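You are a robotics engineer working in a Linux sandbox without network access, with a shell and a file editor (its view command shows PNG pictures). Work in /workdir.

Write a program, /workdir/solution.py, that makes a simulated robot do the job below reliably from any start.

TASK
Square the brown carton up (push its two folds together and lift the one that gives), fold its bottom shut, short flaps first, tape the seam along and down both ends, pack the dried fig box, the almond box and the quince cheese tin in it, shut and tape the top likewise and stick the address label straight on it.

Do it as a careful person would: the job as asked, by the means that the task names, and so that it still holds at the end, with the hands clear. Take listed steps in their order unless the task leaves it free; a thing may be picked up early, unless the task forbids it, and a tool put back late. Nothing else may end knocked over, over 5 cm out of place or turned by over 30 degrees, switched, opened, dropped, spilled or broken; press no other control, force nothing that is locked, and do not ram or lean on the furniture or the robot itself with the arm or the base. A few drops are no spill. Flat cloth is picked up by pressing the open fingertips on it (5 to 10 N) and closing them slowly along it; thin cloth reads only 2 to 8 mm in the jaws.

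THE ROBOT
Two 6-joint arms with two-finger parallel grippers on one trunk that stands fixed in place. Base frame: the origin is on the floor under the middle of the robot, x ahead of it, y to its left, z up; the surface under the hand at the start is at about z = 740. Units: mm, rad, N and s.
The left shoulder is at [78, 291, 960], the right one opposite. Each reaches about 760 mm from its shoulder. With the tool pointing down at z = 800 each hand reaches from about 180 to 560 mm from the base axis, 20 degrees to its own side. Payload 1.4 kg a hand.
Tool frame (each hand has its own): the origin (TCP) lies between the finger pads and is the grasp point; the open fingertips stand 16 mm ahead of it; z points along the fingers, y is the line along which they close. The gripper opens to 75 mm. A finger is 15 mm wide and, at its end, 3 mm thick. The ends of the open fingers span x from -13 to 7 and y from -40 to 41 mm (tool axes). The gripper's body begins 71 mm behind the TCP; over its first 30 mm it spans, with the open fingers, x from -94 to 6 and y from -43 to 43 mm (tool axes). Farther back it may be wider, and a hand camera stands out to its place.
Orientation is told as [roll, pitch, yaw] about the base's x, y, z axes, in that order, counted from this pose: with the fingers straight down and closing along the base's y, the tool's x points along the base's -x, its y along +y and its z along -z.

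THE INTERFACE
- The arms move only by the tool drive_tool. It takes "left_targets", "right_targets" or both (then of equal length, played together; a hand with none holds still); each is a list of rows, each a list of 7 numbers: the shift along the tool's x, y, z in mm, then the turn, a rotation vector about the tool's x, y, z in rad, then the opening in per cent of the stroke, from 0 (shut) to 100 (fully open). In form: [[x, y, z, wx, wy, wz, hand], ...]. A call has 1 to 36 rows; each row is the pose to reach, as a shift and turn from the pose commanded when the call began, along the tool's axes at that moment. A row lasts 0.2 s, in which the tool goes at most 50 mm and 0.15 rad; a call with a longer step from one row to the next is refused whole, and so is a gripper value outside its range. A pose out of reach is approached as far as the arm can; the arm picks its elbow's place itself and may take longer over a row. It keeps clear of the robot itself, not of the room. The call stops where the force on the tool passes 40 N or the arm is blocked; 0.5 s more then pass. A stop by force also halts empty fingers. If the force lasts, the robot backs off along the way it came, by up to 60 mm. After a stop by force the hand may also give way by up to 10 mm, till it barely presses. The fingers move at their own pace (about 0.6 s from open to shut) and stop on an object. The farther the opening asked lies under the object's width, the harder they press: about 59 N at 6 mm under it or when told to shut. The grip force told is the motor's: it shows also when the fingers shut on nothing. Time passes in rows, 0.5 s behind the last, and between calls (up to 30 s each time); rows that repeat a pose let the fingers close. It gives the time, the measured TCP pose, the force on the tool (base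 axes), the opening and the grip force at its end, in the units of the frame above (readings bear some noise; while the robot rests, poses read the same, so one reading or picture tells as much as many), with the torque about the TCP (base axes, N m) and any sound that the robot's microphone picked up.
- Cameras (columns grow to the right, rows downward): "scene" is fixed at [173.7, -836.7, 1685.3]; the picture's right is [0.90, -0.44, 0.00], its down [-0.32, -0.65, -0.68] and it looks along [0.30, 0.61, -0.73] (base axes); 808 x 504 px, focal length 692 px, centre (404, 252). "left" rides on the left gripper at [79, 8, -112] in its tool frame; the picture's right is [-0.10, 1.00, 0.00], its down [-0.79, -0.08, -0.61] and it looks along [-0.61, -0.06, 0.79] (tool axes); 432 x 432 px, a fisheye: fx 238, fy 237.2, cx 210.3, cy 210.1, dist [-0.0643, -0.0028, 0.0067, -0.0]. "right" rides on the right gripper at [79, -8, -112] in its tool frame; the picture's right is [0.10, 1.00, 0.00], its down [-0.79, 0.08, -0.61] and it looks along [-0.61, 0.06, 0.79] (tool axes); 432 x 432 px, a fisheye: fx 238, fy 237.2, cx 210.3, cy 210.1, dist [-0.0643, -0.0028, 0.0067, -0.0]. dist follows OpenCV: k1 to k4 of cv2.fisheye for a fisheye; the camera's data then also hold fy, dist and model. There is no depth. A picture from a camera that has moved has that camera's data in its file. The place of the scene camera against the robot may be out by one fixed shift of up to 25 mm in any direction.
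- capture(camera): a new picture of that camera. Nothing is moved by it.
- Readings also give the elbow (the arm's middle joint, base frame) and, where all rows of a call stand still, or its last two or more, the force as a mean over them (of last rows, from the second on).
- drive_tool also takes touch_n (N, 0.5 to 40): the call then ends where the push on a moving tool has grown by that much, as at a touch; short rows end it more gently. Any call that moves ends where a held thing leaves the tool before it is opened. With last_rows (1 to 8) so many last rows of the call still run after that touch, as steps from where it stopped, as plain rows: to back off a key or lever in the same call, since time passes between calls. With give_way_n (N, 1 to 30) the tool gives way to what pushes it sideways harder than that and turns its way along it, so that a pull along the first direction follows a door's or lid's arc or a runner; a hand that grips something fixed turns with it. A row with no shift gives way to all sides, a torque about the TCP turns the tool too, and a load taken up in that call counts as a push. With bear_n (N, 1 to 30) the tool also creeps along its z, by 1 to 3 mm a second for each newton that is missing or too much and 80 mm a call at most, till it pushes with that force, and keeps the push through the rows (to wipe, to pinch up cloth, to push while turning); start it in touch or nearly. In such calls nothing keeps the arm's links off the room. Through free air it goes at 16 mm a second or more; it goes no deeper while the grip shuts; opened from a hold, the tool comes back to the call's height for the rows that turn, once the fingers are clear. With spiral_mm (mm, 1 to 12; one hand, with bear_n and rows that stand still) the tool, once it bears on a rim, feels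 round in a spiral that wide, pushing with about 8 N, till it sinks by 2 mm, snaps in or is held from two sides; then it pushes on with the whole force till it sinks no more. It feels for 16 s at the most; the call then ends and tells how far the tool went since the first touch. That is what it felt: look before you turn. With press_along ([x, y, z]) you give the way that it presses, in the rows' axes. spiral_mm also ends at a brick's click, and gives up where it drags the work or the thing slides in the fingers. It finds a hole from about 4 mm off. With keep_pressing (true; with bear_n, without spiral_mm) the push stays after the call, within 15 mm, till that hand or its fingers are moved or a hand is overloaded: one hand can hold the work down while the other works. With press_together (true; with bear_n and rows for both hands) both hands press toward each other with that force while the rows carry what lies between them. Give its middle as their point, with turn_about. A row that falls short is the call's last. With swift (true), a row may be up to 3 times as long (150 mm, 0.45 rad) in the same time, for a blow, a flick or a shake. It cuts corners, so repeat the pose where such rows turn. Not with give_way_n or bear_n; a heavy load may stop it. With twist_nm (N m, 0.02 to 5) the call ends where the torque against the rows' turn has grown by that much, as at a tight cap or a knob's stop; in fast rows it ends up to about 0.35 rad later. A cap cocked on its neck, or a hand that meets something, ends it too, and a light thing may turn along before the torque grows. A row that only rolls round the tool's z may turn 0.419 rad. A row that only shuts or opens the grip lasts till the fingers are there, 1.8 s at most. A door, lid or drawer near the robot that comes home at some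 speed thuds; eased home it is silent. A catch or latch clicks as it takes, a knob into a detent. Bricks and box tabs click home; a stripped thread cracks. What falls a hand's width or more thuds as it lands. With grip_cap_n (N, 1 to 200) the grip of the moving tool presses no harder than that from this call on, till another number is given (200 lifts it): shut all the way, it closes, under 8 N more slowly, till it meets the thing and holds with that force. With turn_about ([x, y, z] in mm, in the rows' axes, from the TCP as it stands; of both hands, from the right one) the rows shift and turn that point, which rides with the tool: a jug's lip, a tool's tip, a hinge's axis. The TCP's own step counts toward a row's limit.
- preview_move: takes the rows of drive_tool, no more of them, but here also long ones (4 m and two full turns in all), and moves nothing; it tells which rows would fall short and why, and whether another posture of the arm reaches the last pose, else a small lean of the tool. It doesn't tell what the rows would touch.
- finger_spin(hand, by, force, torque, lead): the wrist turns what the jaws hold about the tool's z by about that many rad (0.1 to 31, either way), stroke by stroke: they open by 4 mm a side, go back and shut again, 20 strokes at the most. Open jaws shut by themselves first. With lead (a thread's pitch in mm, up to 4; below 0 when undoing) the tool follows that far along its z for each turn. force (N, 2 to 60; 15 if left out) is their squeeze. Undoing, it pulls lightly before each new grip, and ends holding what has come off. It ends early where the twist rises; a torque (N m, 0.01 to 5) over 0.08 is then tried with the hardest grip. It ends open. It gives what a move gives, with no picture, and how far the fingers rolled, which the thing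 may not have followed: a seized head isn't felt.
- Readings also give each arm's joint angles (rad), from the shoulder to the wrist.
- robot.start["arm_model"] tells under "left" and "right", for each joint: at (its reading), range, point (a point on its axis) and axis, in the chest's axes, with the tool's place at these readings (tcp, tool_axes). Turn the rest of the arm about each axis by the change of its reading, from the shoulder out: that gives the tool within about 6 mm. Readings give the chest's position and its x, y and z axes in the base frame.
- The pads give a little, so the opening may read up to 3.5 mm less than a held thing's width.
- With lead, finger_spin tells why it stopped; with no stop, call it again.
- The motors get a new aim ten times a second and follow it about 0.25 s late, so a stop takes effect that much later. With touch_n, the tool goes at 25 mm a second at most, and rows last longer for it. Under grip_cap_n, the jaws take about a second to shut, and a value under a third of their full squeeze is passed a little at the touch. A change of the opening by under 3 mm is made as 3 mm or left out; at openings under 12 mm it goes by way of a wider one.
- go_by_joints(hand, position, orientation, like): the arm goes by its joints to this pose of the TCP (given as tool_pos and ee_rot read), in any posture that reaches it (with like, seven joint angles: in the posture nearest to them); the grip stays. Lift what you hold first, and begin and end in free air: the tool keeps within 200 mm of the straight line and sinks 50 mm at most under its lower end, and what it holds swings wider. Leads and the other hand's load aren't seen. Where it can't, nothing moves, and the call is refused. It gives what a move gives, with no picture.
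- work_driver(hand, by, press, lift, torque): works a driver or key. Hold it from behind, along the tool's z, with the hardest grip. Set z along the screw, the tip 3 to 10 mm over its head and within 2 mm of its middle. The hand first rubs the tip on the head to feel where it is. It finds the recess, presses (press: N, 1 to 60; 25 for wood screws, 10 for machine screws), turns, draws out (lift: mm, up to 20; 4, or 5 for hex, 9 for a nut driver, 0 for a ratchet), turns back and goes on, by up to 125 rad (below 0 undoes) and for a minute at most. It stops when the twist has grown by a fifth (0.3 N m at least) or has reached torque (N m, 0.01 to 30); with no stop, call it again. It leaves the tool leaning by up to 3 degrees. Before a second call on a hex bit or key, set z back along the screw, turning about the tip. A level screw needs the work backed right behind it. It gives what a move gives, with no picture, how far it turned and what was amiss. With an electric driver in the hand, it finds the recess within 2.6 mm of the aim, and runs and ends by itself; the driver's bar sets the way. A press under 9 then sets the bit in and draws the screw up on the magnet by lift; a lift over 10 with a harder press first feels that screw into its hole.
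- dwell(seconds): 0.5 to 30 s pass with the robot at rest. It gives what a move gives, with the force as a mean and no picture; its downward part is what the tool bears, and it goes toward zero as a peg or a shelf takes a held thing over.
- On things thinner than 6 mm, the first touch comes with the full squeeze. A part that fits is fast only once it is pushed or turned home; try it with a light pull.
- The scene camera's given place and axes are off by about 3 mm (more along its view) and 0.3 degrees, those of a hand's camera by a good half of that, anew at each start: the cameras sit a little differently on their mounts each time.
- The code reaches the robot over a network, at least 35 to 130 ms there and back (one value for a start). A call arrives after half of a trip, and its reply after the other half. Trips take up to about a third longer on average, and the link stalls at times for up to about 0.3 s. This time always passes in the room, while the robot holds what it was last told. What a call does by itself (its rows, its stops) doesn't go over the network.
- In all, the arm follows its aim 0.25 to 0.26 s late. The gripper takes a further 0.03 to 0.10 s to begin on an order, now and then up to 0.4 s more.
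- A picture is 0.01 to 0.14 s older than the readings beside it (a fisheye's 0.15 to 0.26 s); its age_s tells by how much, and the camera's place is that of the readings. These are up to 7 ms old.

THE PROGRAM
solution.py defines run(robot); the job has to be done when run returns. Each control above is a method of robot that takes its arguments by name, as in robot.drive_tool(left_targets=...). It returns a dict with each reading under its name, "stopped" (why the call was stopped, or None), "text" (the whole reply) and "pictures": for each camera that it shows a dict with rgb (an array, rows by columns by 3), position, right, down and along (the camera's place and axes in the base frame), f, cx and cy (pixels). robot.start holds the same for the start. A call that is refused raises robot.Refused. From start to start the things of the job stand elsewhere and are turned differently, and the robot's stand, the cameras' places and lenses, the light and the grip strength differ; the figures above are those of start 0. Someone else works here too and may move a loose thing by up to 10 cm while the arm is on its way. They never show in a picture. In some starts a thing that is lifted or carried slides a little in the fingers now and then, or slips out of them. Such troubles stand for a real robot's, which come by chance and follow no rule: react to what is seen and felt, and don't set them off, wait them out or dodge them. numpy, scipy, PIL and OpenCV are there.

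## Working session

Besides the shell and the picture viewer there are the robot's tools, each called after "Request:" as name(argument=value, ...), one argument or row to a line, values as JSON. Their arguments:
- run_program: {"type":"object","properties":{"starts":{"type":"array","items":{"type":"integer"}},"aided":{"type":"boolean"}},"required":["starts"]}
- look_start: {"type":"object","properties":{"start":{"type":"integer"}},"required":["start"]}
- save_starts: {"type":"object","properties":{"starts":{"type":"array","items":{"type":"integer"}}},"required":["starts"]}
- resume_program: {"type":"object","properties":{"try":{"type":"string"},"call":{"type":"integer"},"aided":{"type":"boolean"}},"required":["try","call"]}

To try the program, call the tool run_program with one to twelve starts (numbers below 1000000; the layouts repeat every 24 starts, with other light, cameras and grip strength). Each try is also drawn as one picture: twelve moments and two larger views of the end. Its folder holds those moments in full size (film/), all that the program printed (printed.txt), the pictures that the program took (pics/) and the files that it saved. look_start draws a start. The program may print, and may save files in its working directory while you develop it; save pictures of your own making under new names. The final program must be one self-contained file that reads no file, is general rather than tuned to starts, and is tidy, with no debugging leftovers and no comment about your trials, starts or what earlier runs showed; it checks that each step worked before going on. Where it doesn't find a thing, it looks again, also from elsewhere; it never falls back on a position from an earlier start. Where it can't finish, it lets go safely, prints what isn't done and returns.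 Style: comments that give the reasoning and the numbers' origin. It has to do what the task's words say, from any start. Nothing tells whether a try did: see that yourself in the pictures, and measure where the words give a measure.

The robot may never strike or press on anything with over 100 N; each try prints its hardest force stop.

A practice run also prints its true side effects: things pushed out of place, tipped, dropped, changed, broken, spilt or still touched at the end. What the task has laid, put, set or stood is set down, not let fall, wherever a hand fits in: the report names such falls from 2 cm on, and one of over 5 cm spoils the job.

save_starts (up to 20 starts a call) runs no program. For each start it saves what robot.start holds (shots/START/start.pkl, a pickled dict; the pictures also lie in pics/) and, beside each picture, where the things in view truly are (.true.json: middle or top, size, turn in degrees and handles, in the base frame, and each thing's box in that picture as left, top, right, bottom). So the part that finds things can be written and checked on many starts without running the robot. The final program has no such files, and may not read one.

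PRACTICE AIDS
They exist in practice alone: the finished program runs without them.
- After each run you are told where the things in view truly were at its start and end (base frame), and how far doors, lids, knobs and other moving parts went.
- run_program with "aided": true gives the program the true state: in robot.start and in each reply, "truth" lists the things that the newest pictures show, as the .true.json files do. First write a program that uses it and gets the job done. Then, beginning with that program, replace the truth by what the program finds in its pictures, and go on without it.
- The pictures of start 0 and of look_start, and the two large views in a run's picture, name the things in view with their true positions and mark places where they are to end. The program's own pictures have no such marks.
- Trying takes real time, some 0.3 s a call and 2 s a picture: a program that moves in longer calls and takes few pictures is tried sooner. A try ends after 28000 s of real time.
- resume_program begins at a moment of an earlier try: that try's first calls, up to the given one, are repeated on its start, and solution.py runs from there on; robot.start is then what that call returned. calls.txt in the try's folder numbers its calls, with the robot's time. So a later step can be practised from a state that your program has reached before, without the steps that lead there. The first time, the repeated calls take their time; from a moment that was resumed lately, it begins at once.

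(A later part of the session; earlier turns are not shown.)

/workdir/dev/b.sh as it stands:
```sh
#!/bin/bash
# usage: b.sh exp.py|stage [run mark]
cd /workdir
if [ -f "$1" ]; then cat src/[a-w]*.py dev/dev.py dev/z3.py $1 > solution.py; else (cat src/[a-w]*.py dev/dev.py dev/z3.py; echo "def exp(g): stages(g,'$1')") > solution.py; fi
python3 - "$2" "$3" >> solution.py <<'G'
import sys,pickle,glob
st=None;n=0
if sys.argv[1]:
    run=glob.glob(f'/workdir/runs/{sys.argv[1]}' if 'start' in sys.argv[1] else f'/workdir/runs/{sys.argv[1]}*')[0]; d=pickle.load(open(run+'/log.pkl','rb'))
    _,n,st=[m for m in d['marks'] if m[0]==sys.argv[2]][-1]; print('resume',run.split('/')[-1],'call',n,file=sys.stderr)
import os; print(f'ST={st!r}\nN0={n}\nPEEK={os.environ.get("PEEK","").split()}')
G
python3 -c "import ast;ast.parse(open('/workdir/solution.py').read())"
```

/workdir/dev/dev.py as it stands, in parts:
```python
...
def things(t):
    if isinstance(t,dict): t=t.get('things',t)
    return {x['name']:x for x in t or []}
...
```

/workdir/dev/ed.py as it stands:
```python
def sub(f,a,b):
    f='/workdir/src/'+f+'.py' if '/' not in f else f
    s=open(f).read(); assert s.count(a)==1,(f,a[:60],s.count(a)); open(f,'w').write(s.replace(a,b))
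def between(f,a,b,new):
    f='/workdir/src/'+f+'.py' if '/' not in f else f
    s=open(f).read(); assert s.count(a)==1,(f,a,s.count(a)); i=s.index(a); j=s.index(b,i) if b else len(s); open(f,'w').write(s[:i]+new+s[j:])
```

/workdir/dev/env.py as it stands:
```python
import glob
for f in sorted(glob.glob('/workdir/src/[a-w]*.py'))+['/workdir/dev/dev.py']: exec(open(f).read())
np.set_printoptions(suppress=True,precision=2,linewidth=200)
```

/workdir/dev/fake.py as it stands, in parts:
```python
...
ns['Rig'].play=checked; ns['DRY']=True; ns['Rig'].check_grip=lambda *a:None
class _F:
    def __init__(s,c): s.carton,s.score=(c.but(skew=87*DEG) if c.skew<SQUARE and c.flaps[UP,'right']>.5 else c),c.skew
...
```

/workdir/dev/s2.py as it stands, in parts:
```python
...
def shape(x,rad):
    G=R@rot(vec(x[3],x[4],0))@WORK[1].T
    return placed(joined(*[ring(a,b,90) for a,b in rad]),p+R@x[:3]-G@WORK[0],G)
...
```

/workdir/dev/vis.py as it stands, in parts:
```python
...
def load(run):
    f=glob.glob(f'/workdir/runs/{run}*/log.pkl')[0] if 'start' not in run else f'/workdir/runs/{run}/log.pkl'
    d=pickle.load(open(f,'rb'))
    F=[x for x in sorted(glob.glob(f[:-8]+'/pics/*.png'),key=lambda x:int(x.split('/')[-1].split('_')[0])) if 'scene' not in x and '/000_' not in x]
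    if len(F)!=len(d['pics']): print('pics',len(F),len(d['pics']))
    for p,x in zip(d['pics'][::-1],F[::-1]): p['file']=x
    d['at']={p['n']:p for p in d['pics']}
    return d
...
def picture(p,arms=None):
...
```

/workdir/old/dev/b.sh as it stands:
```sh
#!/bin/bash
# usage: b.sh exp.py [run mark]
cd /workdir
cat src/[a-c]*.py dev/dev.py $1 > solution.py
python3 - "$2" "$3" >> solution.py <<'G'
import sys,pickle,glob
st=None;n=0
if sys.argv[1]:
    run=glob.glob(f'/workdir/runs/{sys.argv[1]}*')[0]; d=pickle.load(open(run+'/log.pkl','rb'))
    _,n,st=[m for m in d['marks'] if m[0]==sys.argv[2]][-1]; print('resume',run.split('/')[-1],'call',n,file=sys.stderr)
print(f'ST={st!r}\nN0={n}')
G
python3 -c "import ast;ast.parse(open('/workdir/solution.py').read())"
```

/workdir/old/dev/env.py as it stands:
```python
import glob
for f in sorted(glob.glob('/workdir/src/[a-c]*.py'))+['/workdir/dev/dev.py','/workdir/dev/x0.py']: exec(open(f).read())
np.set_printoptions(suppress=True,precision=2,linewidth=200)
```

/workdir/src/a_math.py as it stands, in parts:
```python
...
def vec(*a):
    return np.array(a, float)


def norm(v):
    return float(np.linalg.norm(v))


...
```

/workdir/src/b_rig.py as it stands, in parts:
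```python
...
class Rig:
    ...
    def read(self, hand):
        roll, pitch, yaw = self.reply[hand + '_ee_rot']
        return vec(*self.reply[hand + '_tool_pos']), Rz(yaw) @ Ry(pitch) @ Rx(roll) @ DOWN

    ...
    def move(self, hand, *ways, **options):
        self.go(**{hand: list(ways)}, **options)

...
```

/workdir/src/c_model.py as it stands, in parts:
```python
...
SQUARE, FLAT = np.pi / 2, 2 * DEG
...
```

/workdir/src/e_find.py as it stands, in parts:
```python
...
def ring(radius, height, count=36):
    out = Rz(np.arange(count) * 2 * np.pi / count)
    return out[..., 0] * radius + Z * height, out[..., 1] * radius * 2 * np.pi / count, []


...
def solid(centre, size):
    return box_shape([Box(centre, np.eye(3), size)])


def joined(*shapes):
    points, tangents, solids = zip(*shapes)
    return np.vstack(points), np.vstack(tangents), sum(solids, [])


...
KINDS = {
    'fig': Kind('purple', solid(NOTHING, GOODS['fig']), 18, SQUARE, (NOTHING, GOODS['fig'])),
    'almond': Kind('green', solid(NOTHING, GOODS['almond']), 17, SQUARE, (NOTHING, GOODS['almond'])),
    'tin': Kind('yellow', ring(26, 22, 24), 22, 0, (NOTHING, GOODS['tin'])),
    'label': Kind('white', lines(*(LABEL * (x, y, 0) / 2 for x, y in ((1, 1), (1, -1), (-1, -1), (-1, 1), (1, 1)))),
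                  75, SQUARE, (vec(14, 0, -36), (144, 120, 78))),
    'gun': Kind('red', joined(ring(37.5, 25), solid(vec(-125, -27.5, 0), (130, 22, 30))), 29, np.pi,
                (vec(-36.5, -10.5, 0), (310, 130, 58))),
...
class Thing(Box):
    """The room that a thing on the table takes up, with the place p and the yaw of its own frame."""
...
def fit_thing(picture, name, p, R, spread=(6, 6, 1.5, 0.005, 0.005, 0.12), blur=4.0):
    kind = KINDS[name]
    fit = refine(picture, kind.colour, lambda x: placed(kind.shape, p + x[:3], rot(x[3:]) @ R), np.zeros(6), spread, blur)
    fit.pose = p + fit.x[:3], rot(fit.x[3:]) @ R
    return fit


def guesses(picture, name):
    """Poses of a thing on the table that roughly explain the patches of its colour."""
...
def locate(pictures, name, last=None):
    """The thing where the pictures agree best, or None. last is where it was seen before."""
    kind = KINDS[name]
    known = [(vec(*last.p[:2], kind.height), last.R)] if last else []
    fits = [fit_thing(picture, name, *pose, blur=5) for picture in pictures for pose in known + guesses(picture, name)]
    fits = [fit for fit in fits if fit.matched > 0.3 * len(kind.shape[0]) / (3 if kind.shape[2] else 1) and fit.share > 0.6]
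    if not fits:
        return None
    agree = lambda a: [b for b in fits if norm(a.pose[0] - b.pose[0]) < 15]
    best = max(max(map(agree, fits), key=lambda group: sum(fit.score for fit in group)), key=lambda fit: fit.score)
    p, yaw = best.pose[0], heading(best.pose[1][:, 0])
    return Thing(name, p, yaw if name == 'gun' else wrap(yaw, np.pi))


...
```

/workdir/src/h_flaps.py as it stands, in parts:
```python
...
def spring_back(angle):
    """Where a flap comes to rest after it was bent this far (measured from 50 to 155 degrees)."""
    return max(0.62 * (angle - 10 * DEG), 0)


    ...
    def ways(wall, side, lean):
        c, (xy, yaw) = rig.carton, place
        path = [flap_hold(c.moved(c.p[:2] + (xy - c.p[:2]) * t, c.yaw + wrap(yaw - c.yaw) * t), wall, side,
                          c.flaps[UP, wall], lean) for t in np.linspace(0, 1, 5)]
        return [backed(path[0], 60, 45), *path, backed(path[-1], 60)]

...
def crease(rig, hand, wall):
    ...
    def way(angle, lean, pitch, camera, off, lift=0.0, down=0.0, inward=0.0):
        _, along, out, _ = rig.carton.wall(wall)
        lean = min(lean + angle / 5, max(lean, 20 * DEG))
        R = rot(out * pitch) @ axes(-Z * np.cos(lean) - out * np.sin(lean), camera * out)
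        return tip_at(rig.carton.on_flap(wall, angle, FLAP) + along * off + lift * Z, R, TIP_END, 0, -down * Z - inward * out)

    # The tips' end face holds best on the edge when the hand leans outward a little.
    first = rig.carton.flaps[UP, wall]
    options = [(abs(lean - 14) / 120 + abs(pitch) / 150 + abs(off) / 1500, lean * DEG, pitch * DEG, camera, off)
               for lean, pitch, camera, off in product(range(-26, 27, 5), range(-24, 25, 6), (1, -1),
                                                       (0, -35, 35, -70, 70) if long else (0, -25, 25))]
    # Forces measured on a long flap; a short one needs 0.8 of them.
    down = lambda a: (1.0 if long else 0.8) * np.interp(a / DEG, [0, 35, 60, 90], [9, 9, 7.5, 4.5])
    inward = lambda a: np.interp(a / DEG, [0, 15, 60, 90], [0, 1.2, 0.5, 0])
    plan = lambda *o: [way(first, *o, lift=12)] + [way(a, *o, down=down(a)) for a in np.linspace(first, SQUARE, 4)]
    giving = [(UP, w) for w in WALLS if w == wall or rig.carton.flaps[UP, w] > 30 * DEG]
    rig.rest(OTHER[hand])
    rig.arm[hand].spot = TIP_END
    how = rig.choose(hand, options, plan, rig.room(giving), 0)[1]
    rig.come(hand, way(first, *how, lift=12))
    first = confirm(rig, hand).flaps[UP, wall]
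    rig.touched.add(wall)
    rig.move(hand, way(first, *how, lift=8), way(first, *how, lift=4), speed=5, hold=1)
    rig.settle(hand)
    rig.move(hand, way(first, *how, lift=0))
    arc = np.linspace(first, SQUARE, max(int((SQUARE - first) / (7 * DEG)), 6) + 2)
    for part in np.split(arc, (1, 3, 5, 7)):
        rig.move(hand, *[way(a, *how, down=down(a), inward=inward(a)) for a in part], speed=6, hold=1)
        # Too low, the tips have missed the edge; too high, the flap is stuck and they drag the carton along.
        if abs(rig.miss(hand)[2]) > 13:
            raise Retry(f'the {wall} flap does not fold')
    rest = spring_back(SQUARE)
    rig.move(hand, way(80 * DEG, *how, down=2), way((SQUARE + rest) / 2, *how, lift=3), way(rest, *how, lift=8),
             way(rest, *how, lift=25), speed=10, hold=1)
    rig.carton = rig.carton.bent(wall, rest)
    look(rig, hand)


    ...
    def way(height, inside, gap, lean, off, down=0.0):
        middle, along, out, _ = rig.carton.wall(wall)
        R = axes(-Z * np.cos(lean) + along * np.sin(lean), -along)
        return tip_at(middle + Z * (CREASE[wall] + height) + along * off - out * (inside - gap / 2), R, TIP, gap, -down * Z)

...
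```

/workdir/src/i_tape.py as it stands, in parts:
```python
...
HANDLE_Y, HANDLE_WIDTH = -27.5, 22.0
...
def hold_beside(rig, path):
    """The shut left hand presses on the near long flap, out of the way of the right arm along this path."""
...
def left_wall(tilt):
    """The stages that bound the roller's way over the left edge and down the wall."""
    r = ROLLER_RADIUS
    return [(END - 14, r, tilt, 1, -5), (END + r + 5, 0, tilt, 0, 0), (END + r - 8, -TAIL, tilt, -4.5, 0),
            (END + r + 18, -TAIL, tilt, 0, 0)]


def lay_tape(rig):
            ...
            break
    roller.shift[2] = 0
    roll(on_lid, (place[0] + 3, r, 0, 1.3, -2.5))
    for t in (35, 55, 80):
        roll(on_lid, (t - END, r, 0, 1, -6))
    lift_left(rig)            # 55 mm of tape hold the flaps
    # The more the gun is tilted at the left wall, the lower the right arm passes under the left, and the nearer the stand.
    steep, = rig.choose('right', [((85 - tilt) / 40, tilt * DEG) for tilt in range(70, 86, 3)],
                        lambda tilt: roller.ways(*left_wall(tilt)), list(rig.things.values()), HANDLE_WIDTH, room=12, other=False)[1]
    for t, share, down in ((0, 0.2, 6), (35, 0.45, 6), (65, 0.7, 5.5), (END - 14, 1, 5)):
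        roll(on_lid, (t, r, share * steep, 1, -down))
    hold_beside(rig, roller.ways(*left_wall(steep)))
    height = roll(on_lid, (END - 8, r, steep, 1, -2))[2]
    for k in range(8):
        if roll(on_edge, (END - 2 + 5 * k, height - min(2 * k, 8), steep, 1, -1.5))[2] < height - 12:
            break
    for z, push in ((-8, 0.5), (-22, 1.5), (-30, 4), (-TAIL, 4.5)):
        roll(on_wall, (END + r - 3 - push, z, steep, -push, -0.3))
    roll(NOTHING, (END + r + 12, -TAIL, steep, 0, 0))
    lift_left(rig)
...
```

View /workdir/v/s.png

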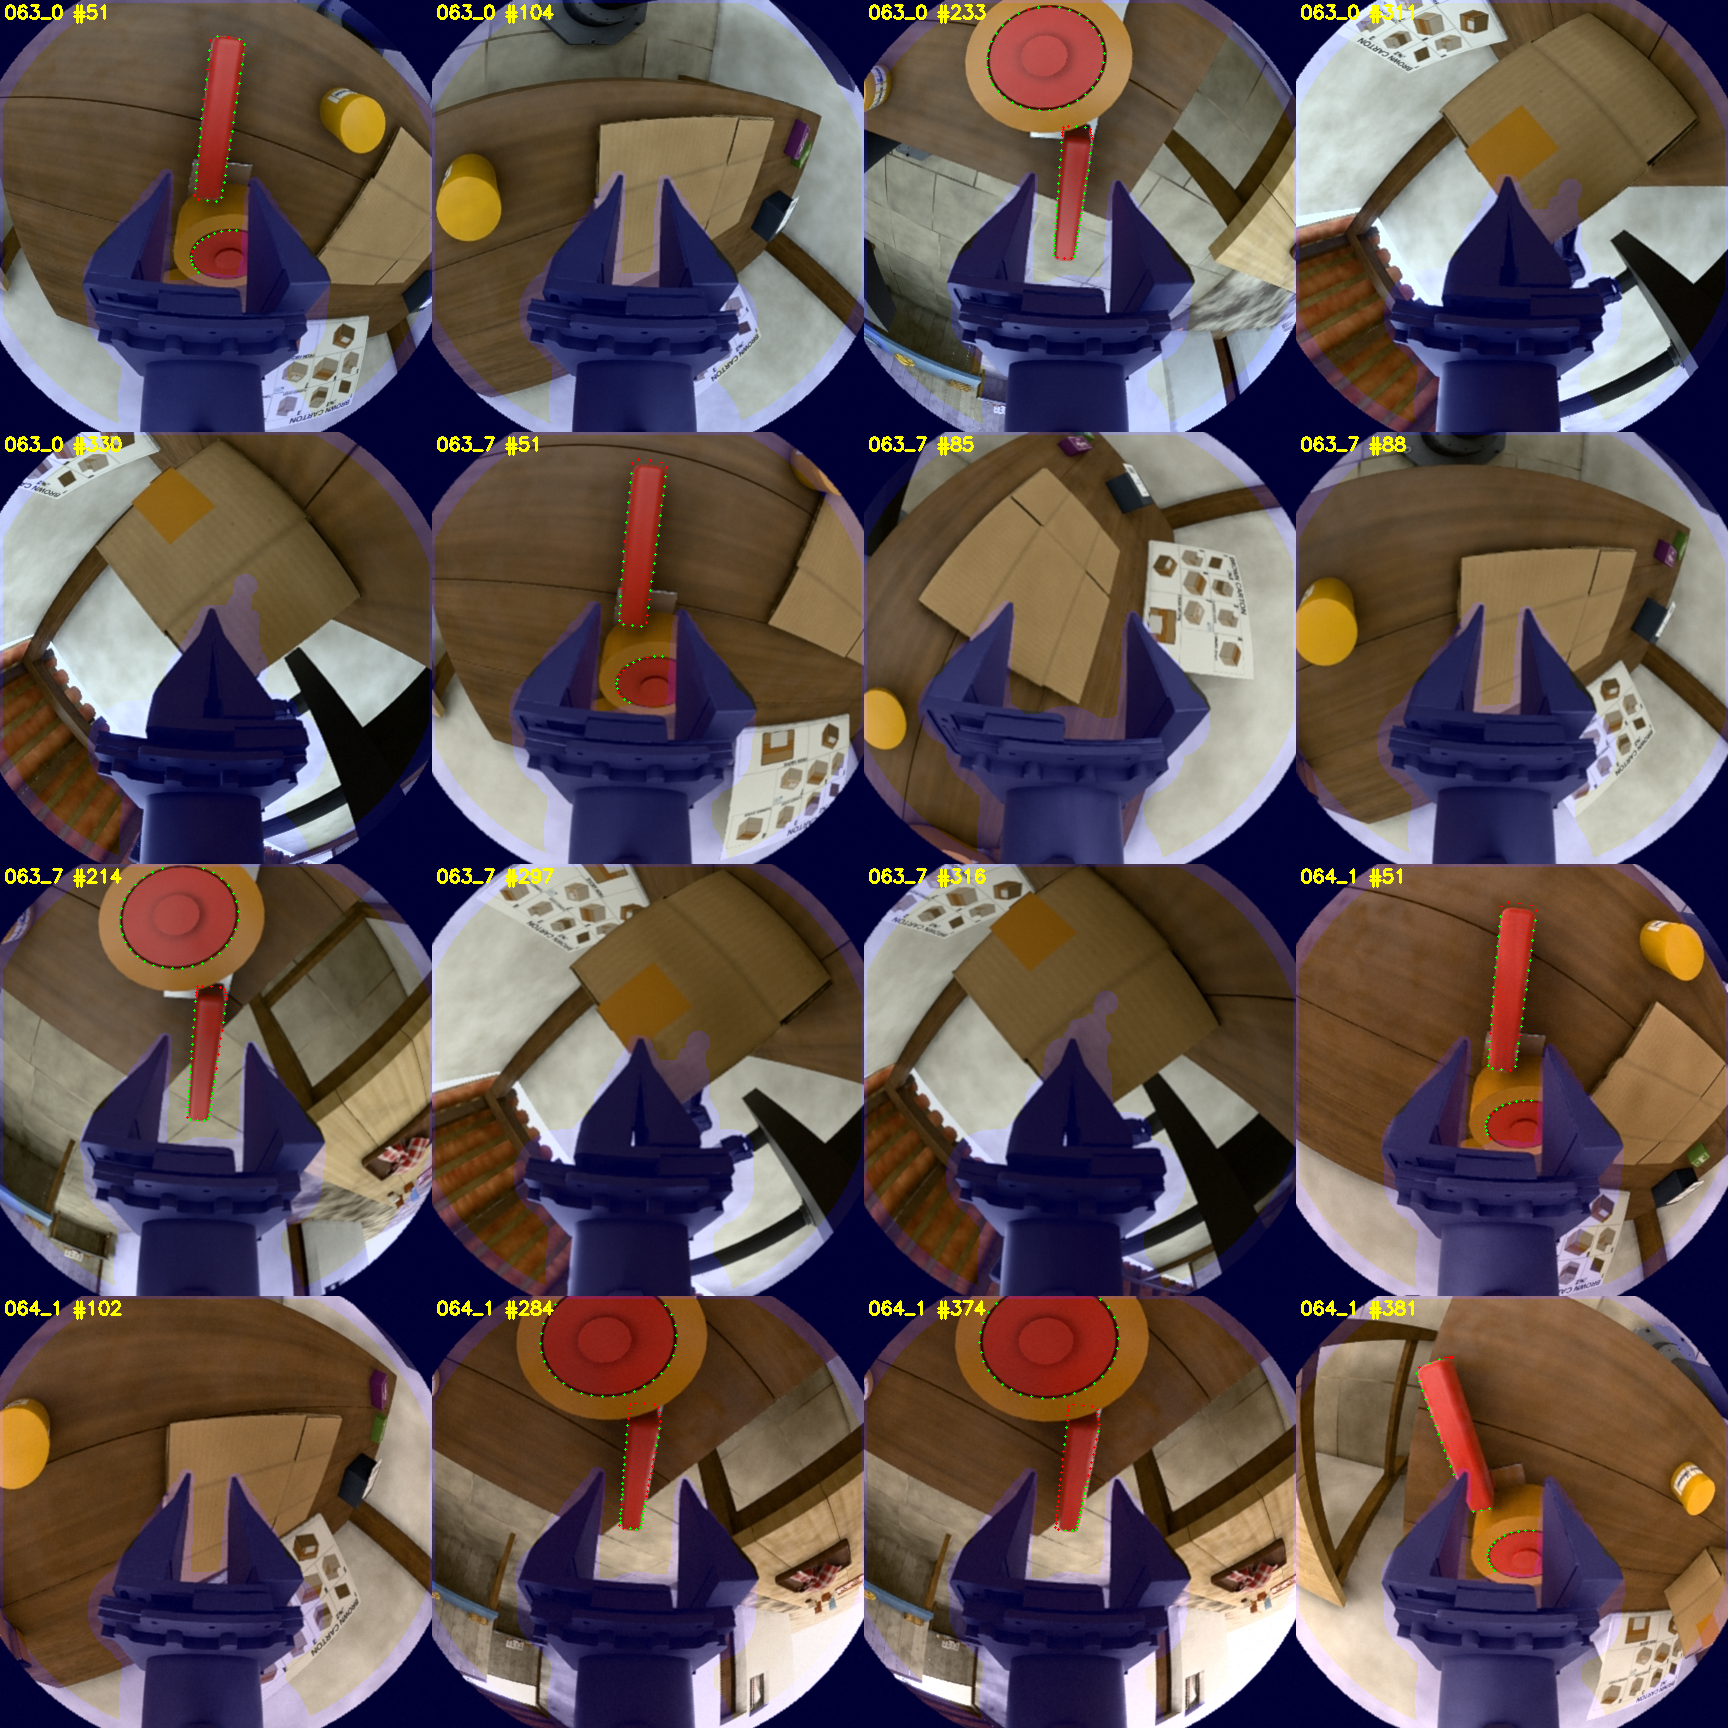

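```bash
cd /workdir && export OMP_NUM_THREADS=1 && cat > /tmp/s.py <<'E'
exec(open('/workdir/dev/vis.py').read())
np.set_printoptions(precision=2,suppress=True,linewidth=200)
P=[]
for run in ('063_start0','063_start7','064_start1','064_start7','064_start4','066_start4'):
    d=load(run)
    for p in d['pics'][14:]:
        if p['cam']!='right' or p['arm']['holding'] or 'gun' not in p['things']: continue
        pic=picture(p); last=Thing('gun',*p['things']['gun'])
        if norm(pic.p-last.p)>290: continue
        k=KINDS['gun']; f=max([fit_thing(pic,'gun',*pose,blur=5) for pose in [(vec(*last.p[:2],k.height),last.R)]+guesses(pic,'gun')],key=lambda f:f.score)
        if f.matched>25: P.append((pic,f.pose))
k=KINDS['gun']
for w,h,y,L in [(22,30,-27.5,130),(22,24,-27.5,130),(22,20,-27.5,130),(20,26,-27.5,130),(22,24,-27.5,126),(21,24,-27.5,126),(23,20,-27.5,126),(22,24,-26.5,126),(22,24,-28.5,126),(24,16,-27.5,126)]:
    k.shape=joined(ring(37.5, 25), solid(vec(-125, y, 0), (L, w, h)))
    S=np.array([fit_thing(pic,'gun',*pose,blur=5).share for pic,pose in P]); print(w,h,y,L,round(S.mean(),3),S)
E
python3 /tmp/s.py
```

```text
22 30 -27.5 130 0.77 [0.87 0.87 0.79 0.83 0.8  0.72 0.69 0.92 0.93 0.63 0.68 0.78 0.64 0.61 0.95 0.65 0.58 0.93]
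22 24 -27.5 130 0.773 [0.91 0.89 0.77 0.88 0.78 0.68 0.67 0.91 0.84 0.6  0.68 0.84 0.64 0.58 0.98 0.68 0.6  0.97]
22 20 -27.5 130 0.782 [0.95 0.9  0.77 0.88 0.8  0.7  0.68 0.89 0.75 0.64 0.68 0.85 0.65 0.64 0.98 0.7  0.65 0.97]
20 26 -27.5 130 0.806 [0.91 0.93 0.75 0.89 0.56 0.87 0.85 1.   0.57 0.88 0.64 0.83 0.64 0.78 0.96 0.74 0.75 0.96]
22 24 -27.5 126 0.774 [0.86 0.88 0.79 0.88 0.82 0.71 0.68 0.88 0.88 0.66 0.74 0.84 0.59 0.61 0.93 0.66 0.6  0.92]
21 24 -27.5 126 0.791 [0.82 0.91 0.72 0.91 0.69 0.88 0.8  0.88 0.7  0.85 0.72 0.86 0.62 0.73 0.93 0.63 0.66 0.92]
23 20 -27.5 126 0.74 [0.82 0.82 0.72 0.75 0.78 0.69 0.65 0.88 0.88 0.63 0.67 0.76 0.59 0.55 0.95 0.68 0.58 0.9 ]
22 24 -26.5 126 0.793 [0.91 0.87 0.83 0.89 0.87 0.76 0.72 0.88 0.89 0.68 0.67 0.86 0.64 0.65 0.93 0.63 0.67 0.92]
22 24 -28.5 126 0.756 [0.87 0.84 0.77 0.85 0.71 0.7  0.67 0.85 0.81 0.67 0.75 0.81 0.64 0.58 0.91 0.68 0.57 0.92]
24 16 -27.5 126 0.693 [0.79 0.73 0.6  0.7  0.78 0.68 0.65 0.88 0.84 0.65 0.56 0.65 0.58 0.48 0.95 0.61 0.47 0.9 ]
```

```bash
cd /workdir && export OMP_NUM_THREADS=1 && cat > /tmp/e.py <<'E'
exec(open('dev/ed.py').read())
sub('e_find',"solid(vec(-125, -27.5, 0), (130, 22, 30))","solid(vec(-125, -27, 0), (127, 21, 24))")
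sub('e_find',"    fits = [fit for fit in fits if fit.matched > 0.3 * len(kind.shape[0]) / (3 if kind.shape[2] else 1) and fit.share > 0.6]",
"""    enough = len(kind.shape[0]) * (0.1 if kind.shape[2] else 0.3)       # a solid hides two thirds of its edges
    fits = [fit for fit in fits if fit.matched > enough and fit.share > (0.5 if last else 0.6)]""")
E
python3 /tmp/e.py; dev/b.sh done; python3 dev/fake.py -q 0 4 > /tmp/o0 2>&1 & python3 dev/fake.py -q 7 1 > /tmp/o1 2>&1; wait; cat /tmp/o0 /tmp/o1 | grep -v "^ *\(take\|put\|crease\|overbend\|shift_open\|set_aside\)" | cut -c1-170
```

```text
========= 0
park_gun  t=0 #0
drag ([ 470 -120] 0d) t=67 #38
Traceback (most recent call last):
  File "/workdir/dev/fake.py", line 54, in <module>
    try: ns['exp'](ns['restore'](spy,st))
         ~~~~~~~~~^^^^^^^^^^^^^^^^^^^^^^^
  File "<string>", line 2665, in exp
  File "<string>", line 2664, in stages
  File "<string>", line 2654, in <lambda>
  File "<string>", line 1725, in open_carton
  File "<string>", line 1612, in slide
  File "<string>", line 2569, in w
  File "<string>", line 630, in tries
  File "<string>", line 1601, in drag
  File "<string>", line 1354, in look
  File "<string>", line 1354, in <lambda>
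AttributeError: '_F' object has no attribute 'share'. Did you mean: 'score'?
========= 7
park_gun  t=0 #0
drag ([ 470 -120] 0d) t=41 #24
   choose l 0.75 ([-45 -25   6] -60d 24d)
Traceback (most recent call last):
  File "/workdir/dev/fake.py", line 54, in <module>
    try: ns['exp'](ns['restore'](spy,st))
         ~~~~~~~~~^^^^^^^^^^^^^^^^^^^^^^^
  File "<string>", line 2665, in exp
  File "<string>", line 2664, in stages
  File "<string>", line 2654, in <lambda>
  File "<string>", line 1725, in open_carton
  File "<string>", line 1612, in slide
  File "<string>", line 2569, in w
  File "<string>", line 630, in tries
  File "<string>", line 1601, in drag
  File "<string>", line 1354, in look
  File "<string>", line 1354, in <lambda>
AttributeError: '_F' object has no attribute 'share'. Did you mean: 'score'?
```

```bash
cd /workdir && export OMP_NUM_THREADS=1 && sed -i 's/^class _F:/class _F:\n    share=1/' dev/fake.py; python3 dev/fake.py -q 0 4 > /tmp/o0 2>&1 & python3 dev/fake.py -q 7 1 > /tmp/o1 2>&1; wait; cat /tmp/o0 /tmp/o1 | grep -v "^ *\(take\|put\|crease\|overbend\|shift_open\|set_aside\)" | cut -c1-150 | awk '{k=$1 $3} /!!/{if(k==last)next} {last=k; print}'
```

```text
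========= 0
park_gun  t=0 #0
drag ([ 470 -120] 0d) t=67 #38
square  t=86 #47
stand_up [447 -78] 4d t=169 #66
   choose r 0.29 (-1 35d 70d 10)
== mark open call 80 t=202 cpu 4
   choose r 0.80 (8d -30)
   choose l 0.46 (16d -35)
== mark bshort call 145 t=392 cpu 9
bend_long far t=392 #145
   choose l 0.68 (1 80d 85 70d)
   choose r -333.33 (-1 60d 70 85d)
== mark blong call 182 t=495 cpu 11
tape ([447 -78] 4d) t=495 #182
  hold_shut  t=520 #191
  lay_tape  t=532 #198
    hold_beside (([ 437  193 1008] R . [ 0  1 -5]) ([435 225 996] R . [0 0 0]) ([436 212 941] R . [ 0 -4  0]) ([434 238 941] R . [0 0 0])) t=578 #215
<lambda>  t=634 #240
== mark btape call 240 t=634 cpu 14
tumble  t=634 #240
tumble  t=672 #258
   choose l 0.20 ((-15 10d 30d))
   choose l 0.62 ((-40 35d 45d))
== mark over call 276 t=708 cpu 18
pack fig ([425  20] -15d) t=708 #276
pack almond ([425  20] -15d) t=773 #305
pack tin ([ 460 -112] 5d) t=804 #320
== mark packed call 348 t=867 cpu 23
   !! t=986 crease:1833 apart 143 reach {'l': -0.06} obst {'l': (196, 'label')} stand {'l': 82}
   !! t=988 view:1282 apart 139 reach {'l': -0.03} obst {'l': (113, 'label')} stand {'l': 84}
   choose l 0.72 (12d -40)
== mark tshort call 414 t=1057 cpu 29
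bend_long far t=1057 #414
   choose r -333.33 (-1 60d 70 85d)
== mark tlong call 451 t=1156 cpu 31
tape ([ 460 -112] 5d) t=1156 #451
  hold_shut  t=1179 #460
  lay_tape  t=1192 #467
    hold_beside (([447 158 943] R . [ 0  1 -5]) ([444 189 931] R . [0 0 0]) ([445 176 876] R . [ 0 -4  0]) ([443 202 876] R . [0 0 0])) t=1239 #485
   !! t=1260 lay_tape:2127 apart 67 reach {'r': 0.39} obst {'r': (95, 'label')} stand {'r': -1}
   !! t=1269 lay_tape:2131 apart 141 reach {'r': 0.36} obst {'r': (98, 'label')} stand {'r': 2}
<lambda>  t=1294 #510
== mark ttape call 510 t=1294 cpu 33
stick_label  t=1294 #510
   choose l 0.69 (20d 0d 1)
   choose r 0.94 (0d 0d -180d 1)
   !! t=1351 stick_label:2394 apart 77 reach {'l': -0.0} obst {'l': (198, 'leaflet')} stand {'l': 109}
== mark label call 545 t=1386 cpu 35
return_gun gun@[ 549 -402]11 t=1386 #545
== mark done call 558 t=1409 cpu 35
sim 1409 cpu 35
========= 4
park_gun  t=0 #0
drag ([ 470 -120] 0d) t=60 #36
   choose l 0.92 ([-45 -25   6] -60d 24d)
square  t=81 #45
stand_up [447 -78] 4d t=163 #64
   choose r 0.39 (-1 35d 70d 10)
== mark open call 78 t=195 cpu 38
   choose r 0.80 (8d -30)
   choose l 0.62 (16d -35)
== mark bshort call 144 t=391 cpu 43
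bend_long far t=391 #144
   choose l 0.94 (1 80d 85 70d)
   choose r -333.33 (-1 60d 70 85d)
== mark blong call 181 t=492 cpu 46
tape ([447 -78] 4d) t=492 #181
  hold_shut  t=517 #190
  lay_tape  t=529 #197
    hold_beside (([ 437  193 1008] R . [ 0  1 -5]) ([435 224 996] R . [0 0 0]) ([436 211 941] R . [ 0 -4  0]) ([434 237 941] R . [0 0 0])) t=575 #214
<lambda>  t=631 #239
== mark btape call 239 t=631 cpu 49
tumble  t=631 #239
tumble  t=669 #257
   choose r 0.92 ((-40 25d 45d))
== mark over call 274 t=703 cpu 53
pack fig ([425  20] -15d) t=703 #274
pack almond ([425  20] -15d) t=765 #302
pack tin ([ 460 -112] 5d) t=798 #317
== mark packed call 345 t=861 cpu 58
   !! t=979 crease:1833 apart 138 reach {'l': -1.0} obst {'l': (175, 'leaflet')} stand {'l': 77}
   !! t=982 view:1282 apart 131 reach {'l': -1.0} obst {'l': (90, 'leaflet')} stand {'l': 78}
   choose l 0.72 (12d -40)
== mark tshort call 411 t=1051 cpu 65
bend_long far t=1051 #411
   choose r -333.33 (-1 60d 70 85d)
== mark tlong call 448 t=1151 cpu 67
tape ([ 460 -112] 5d) t=1151 #448
  hold_shut  t=1174 #457
  lay_tape  t=1187 #464
    hold_beside (([446 162 934] R . [ 0  1 -5]) ([444 193 921] R . [0 0 0]) ([445 180 866] R . [ 0 -4  0]) ([443 206 866] R . [0 0 0])) t=1233 #481
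   !! t=1254 lay_tape:2127 apart 71 reach {'r': 0.32} obst {'r': (76, 'label')} stand {'r': 0}
   !! t=1264 lay_tape:2131 apart 137 reach {'r': 0.29} obst {'r': (81, 'label')} stand {'r': 2}
<lambda>  t=1289 #506
== mark ttape call 506 t=1289 cpu 70
stick_label  t=1289 #506
   choose l 0.69 (15d 10d -1)
== mark label call 540 t=1374 cpu 72
return_gun gun@[ 518 -371]-4 t=1374 #540
== mark done call 553 t=1397 cpu 73
sim 1397 cpu 37
========= 7
park_gun  t=0 #0
drag ([ 470 -120] 0d) t=41 #24
   choose l 0.75 ([-45 -25   6] -60d 24d)
square  t=58 #32
stand_up [447 -78] 4d t=139 #51
   choose r 0.45 (-1 35d 76d 10)
== mark open call 65 t=173 cpu 3
   choose r 0.80 (8d -30)
   choose l 0.62 (16d -35)
== mark bshort call 131 t=369 cpu 9
bend_long far t=369 #131
   choose l 0.91 (1 80d 85 70d)
   choose r -333.33 (-1 60d 70 85d)
== mark blong call 168 t=470 cpu 11
tape ([447 -78] 4d) t=470 #168
  hold_shut  t=495 #177
  lay_tape  t=507 #184
    hold_beside (([ 437  189 1018] R . [ 0  1 -5]) ([ 435  221 1005] R . [0 0 0]) ([436 208 950] R . [ 0 -4  0]) ([434 234 950] R . [0 0 0])) t=553 #2
       choose l 0.88 (-10 -24d -20d 30d)
<lambda>  t=608 #226
== mark btape call 226 t=608 cpu 15
tumble  t=608 #226
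tumble  t=647 #244
== mark over call 261 t=680 cpu 18
pack fig ([425  20] -15d) t=680 #261
pack almond ([425  20] -15d) t=738 #288
pack tin ([ 460 -112] 5d) t=769 #303
== mark packed call 331 t=831 cpu 22
   !! t=950 crease:1833 apart 143 reach {'l': -0.1} obst {'l': (229, 'leaflet')} stand {'l': 80}
   !! t=953 view:1282 apart 139 reach {'l': -0.06} obst {'l': (125, 'label')} stand {'l': 82}
   choose l 0.72 (12d -40)
== mark tshort call 397 t=1022 cpu 28
bend_long far t=1022 #397
   choose r -333.33 (-1 60d 70 85d)
== mark tlong call 434 t=1121 cpu 30
tape ([ 460 -112] 5d) t=1121 #434
  hold_shut  t=1144 #443
  lay_tape  t=1157 #450
    hold_beside (([447 158 943] R . [ 0  1 -5]) ([444 189 931] R . [0 0 0]) ([445 176 876] R . [ 0 -4  0]) ([443 202 876] R . [0 0 0])) t=1203 #467
   !! t=1224 lay_tape:2127 apart 59 reach {'r': 0.37} obst {'r': (76, 'label')} stand {'r': 0}
<lambda>  t=1259 #492
== mark ttape call 492 t=1259 cpu 33
stick_label  t=1259 #492
   choose l 0.69 (15d 0d -1)
   choose r 0.92 (0d 0d -180d 1)
== mark label call 527 t=1350 cpu 34
return_gun gun@[ 595 -352]6 t=1350 #527
== mark done call 540 t=1373 cpu 35
sim 1373 cpu 35
========= 1
park_gun  t=0 #0
drag ([ 460 -120] 0d) t=60 #35
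square  t=79 #44
   !! t=91 square:1661 apart 127 reach {'l': 0.78} obst {'l': (165, 'fig')} stand {'l': 0}
   !! t=92 square:1662 apart 133 reach {'l': 0.78} obst {'l': (165, 'fig')} stand {'l': 0}
   !! t=93 square:1663 apart 135 reach {'l': 0.78} obst {'l': (165, 'fig')} stand {'l': 2}
stand_up [447 -78] 4d t=162 #63
   choose r 0.14 (-1 35d 70d 10)
== mark open call 77 t=196 cpu 39
   choose r 0.80 (8d -30)
   choose l 0.62 (16d -35)
== mark bshort call 143 t=391 cpu 45
bend_long far t=391 #143
   choose l 0.68 (1 80d 85 70d)
   choose r -333.33 (-1 60d 70 85d)
== mark blong call 180 t=491 cpu 47
tape ([447 -78] 4d) t=491 #180
  hold_shut  t=515 #189
  lay_tape  t=528 #196
    hold_beside (([ 437  193 1008] R . [ 0  1 -5]) ([435 224 996] R . [0 0 0]) ([436 212 941] R . [ 0 -4  0]) ([434 237 941] R . [0 0 0])) t=574 #213
<lambda>  t=631 #238
== mark btape call 238 t=631 cpu 51
tumble  t=631 #238
tumble  t=669 #256
   choose l 0.09 ((-15 25d 75d))
   choose l 0.34 ((-40 35d 30d))
== mark over call 274 t=703 cpu 55
pack fig ([425  20] -15d) t=703 #274
pack almond ([425  20] -15d) t=765 #302
pack tin ([ 460 -112] 5d) t=799 #317
== mark packed call 345 t=861 cpu 60
   !! t=979 crease:1833 apart 138 reach {'l': -1.0} obst {'l': (123, 'leaflet')} stand {'l': 78}
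   !! t=982 view:1282 apart 145 reach {'l': -0.07} obst {'l': (59, 'leaflet')} stand {'l': 83}
   choose l 0.72 (12d -40)
== mark tshort call 411 t=1052 cpu 66
bend_long far t=1052 #411
   choose r -333.33 (-1 60d 70 85d)
== mark tlong call 448 t=1151 cpu 68
tape ([ 460 -112] 5d) t=1151 #448
  hold_shut  t=1174 #457
  lay_tape  t=1187 #464
    hold_beside (([447 162 934] R . [ 0  1 -5]) ([444 193 921] R . [0 0 0]) ([445 180 866] R . [ 0 -4  0]) ([443 206 866] R . [0 0 0])) t=1233 #481
   !! t=1254 lay_tape:2127 apart 65 reach {'r': 0.33} obst {'r': (44, 'label')} stand {'r': 1}
<lambda>  t=1290 #506
== mark ttape call 506 t=1290 cpu 71
stick_label  t=1290 #506
   choose l 0.69 (25d 0d 1)
   choose r 0.90 (0d 0d -180d 1)
== mark label call 541 t=1382 cpu 72
return_gun gun@[ 458 -326]26 t=1382 #541
== mark done call 554 t=1405 cpu 73
sim 1405 cpu 38
```

```bash
cd /workdir && export OMP_NUM_THREADS=1 && cat > /tmp/e.py <<'E'
exec(open('dev/ed.py').read())
sub('i_tape',"lambda tilt: roller.ways(*left_wall(tilt)), list(rig.things.values()), HANDLE_WIDTH, room=12, other=False)[1]",
"lambda tilt: roller.ways(*left_wall(tilt), wall=True), list(rig.things.values()), HANDLE_WIDTH, 12, False)[1]")
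sub('i_tape',"hold_beside(rig, roller.ways(*left_wall(steep)))","hold_beside(rig, roller.ways(*left_wall(steep), wall=True))")
sub('h_flaps',"""    plan = lambda *o: [way(first, *o, lift=12)] + [way(a, *o, down=down(a)) for a in np.linspace(first, SQUARE, 4)]
""","""    rest = spring_back(SQUARE)
    plan = lambda *o: ([way(first, *o, lift=12), way(rest, *o, lift=22)]
                       + [way(a, *o, down=down(a)) for a in np.linspace(first, SQUARE, 4)])
""")
sub('h_flaps',"""    rest = spring_back(SQUARE)
    rig.move(hand, way(80""","""    rig.move(hand, way(80""")
sub('h_flaps',"way(rest, *how, lift=25)","way(rest, *how, lift=22)")
E
python3 /tmp/e.py; python3 dev/places.py 1 '(460,)' '(-135,-112,-90)' '(0,5,10)' short; PEEK="tumble pack stick_label" dev/b.sh done; python3 dev/fake.py -q 1 | grep -A1 "!!\|GIVE\|Error" | cut -c1-150
```

```text
460 -135 0: crr 1.00 ob 1.00 crl 1.00 ob 0.63
460 -135 5: crr 1.00 ob 1.00 crl 1.00 ob 0.63
460 -135 10: crr 1.00 ob 1.00 crl 1.00 ob 0.63
460 -112 0: crr 1.00 ob 1.00 crl 1.00 ob 0.75
460 -112 5: crr 1.00 ob 1.00 crl 1.00 ob 0.75
460 -112 10: crr 1.00 ob 1.00 crl 1.00 ob 0.75
460 -90 0: crr 1.00 ob 1.00 crl 1.00 ob 0.73
460 -90 5: crr 1.00 ob 1.00 crl 1.00 ob 0.83
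460 -90 10: crr 1.00 ob 1.00 crl 1.00 ob 0.83
   !! t=91 square:1661 apart 127 reach {'l': 0.78} obst {'l': (165, 'fig')} stand {'l': 0}
   !! t=92 square:1662 apart 133 reach {'l': 0.78} obst {'l': (165, 'fig')} stand {'l': 0}
   !! t=93 square:1663 apart 135 reach {'l': 0.78} obst {'l': (165, 'fig')} stand {'l': 2}
stand_up [447 -78] 4d t=162 #63
--
   !! t=579 hold_beside:2052 apart 24 reach {'l': 0.7} obst {'l': (183, 'leaflet')} stand {'l': 131}
put right gun@[ 418 -586]35 t=611 #230
```

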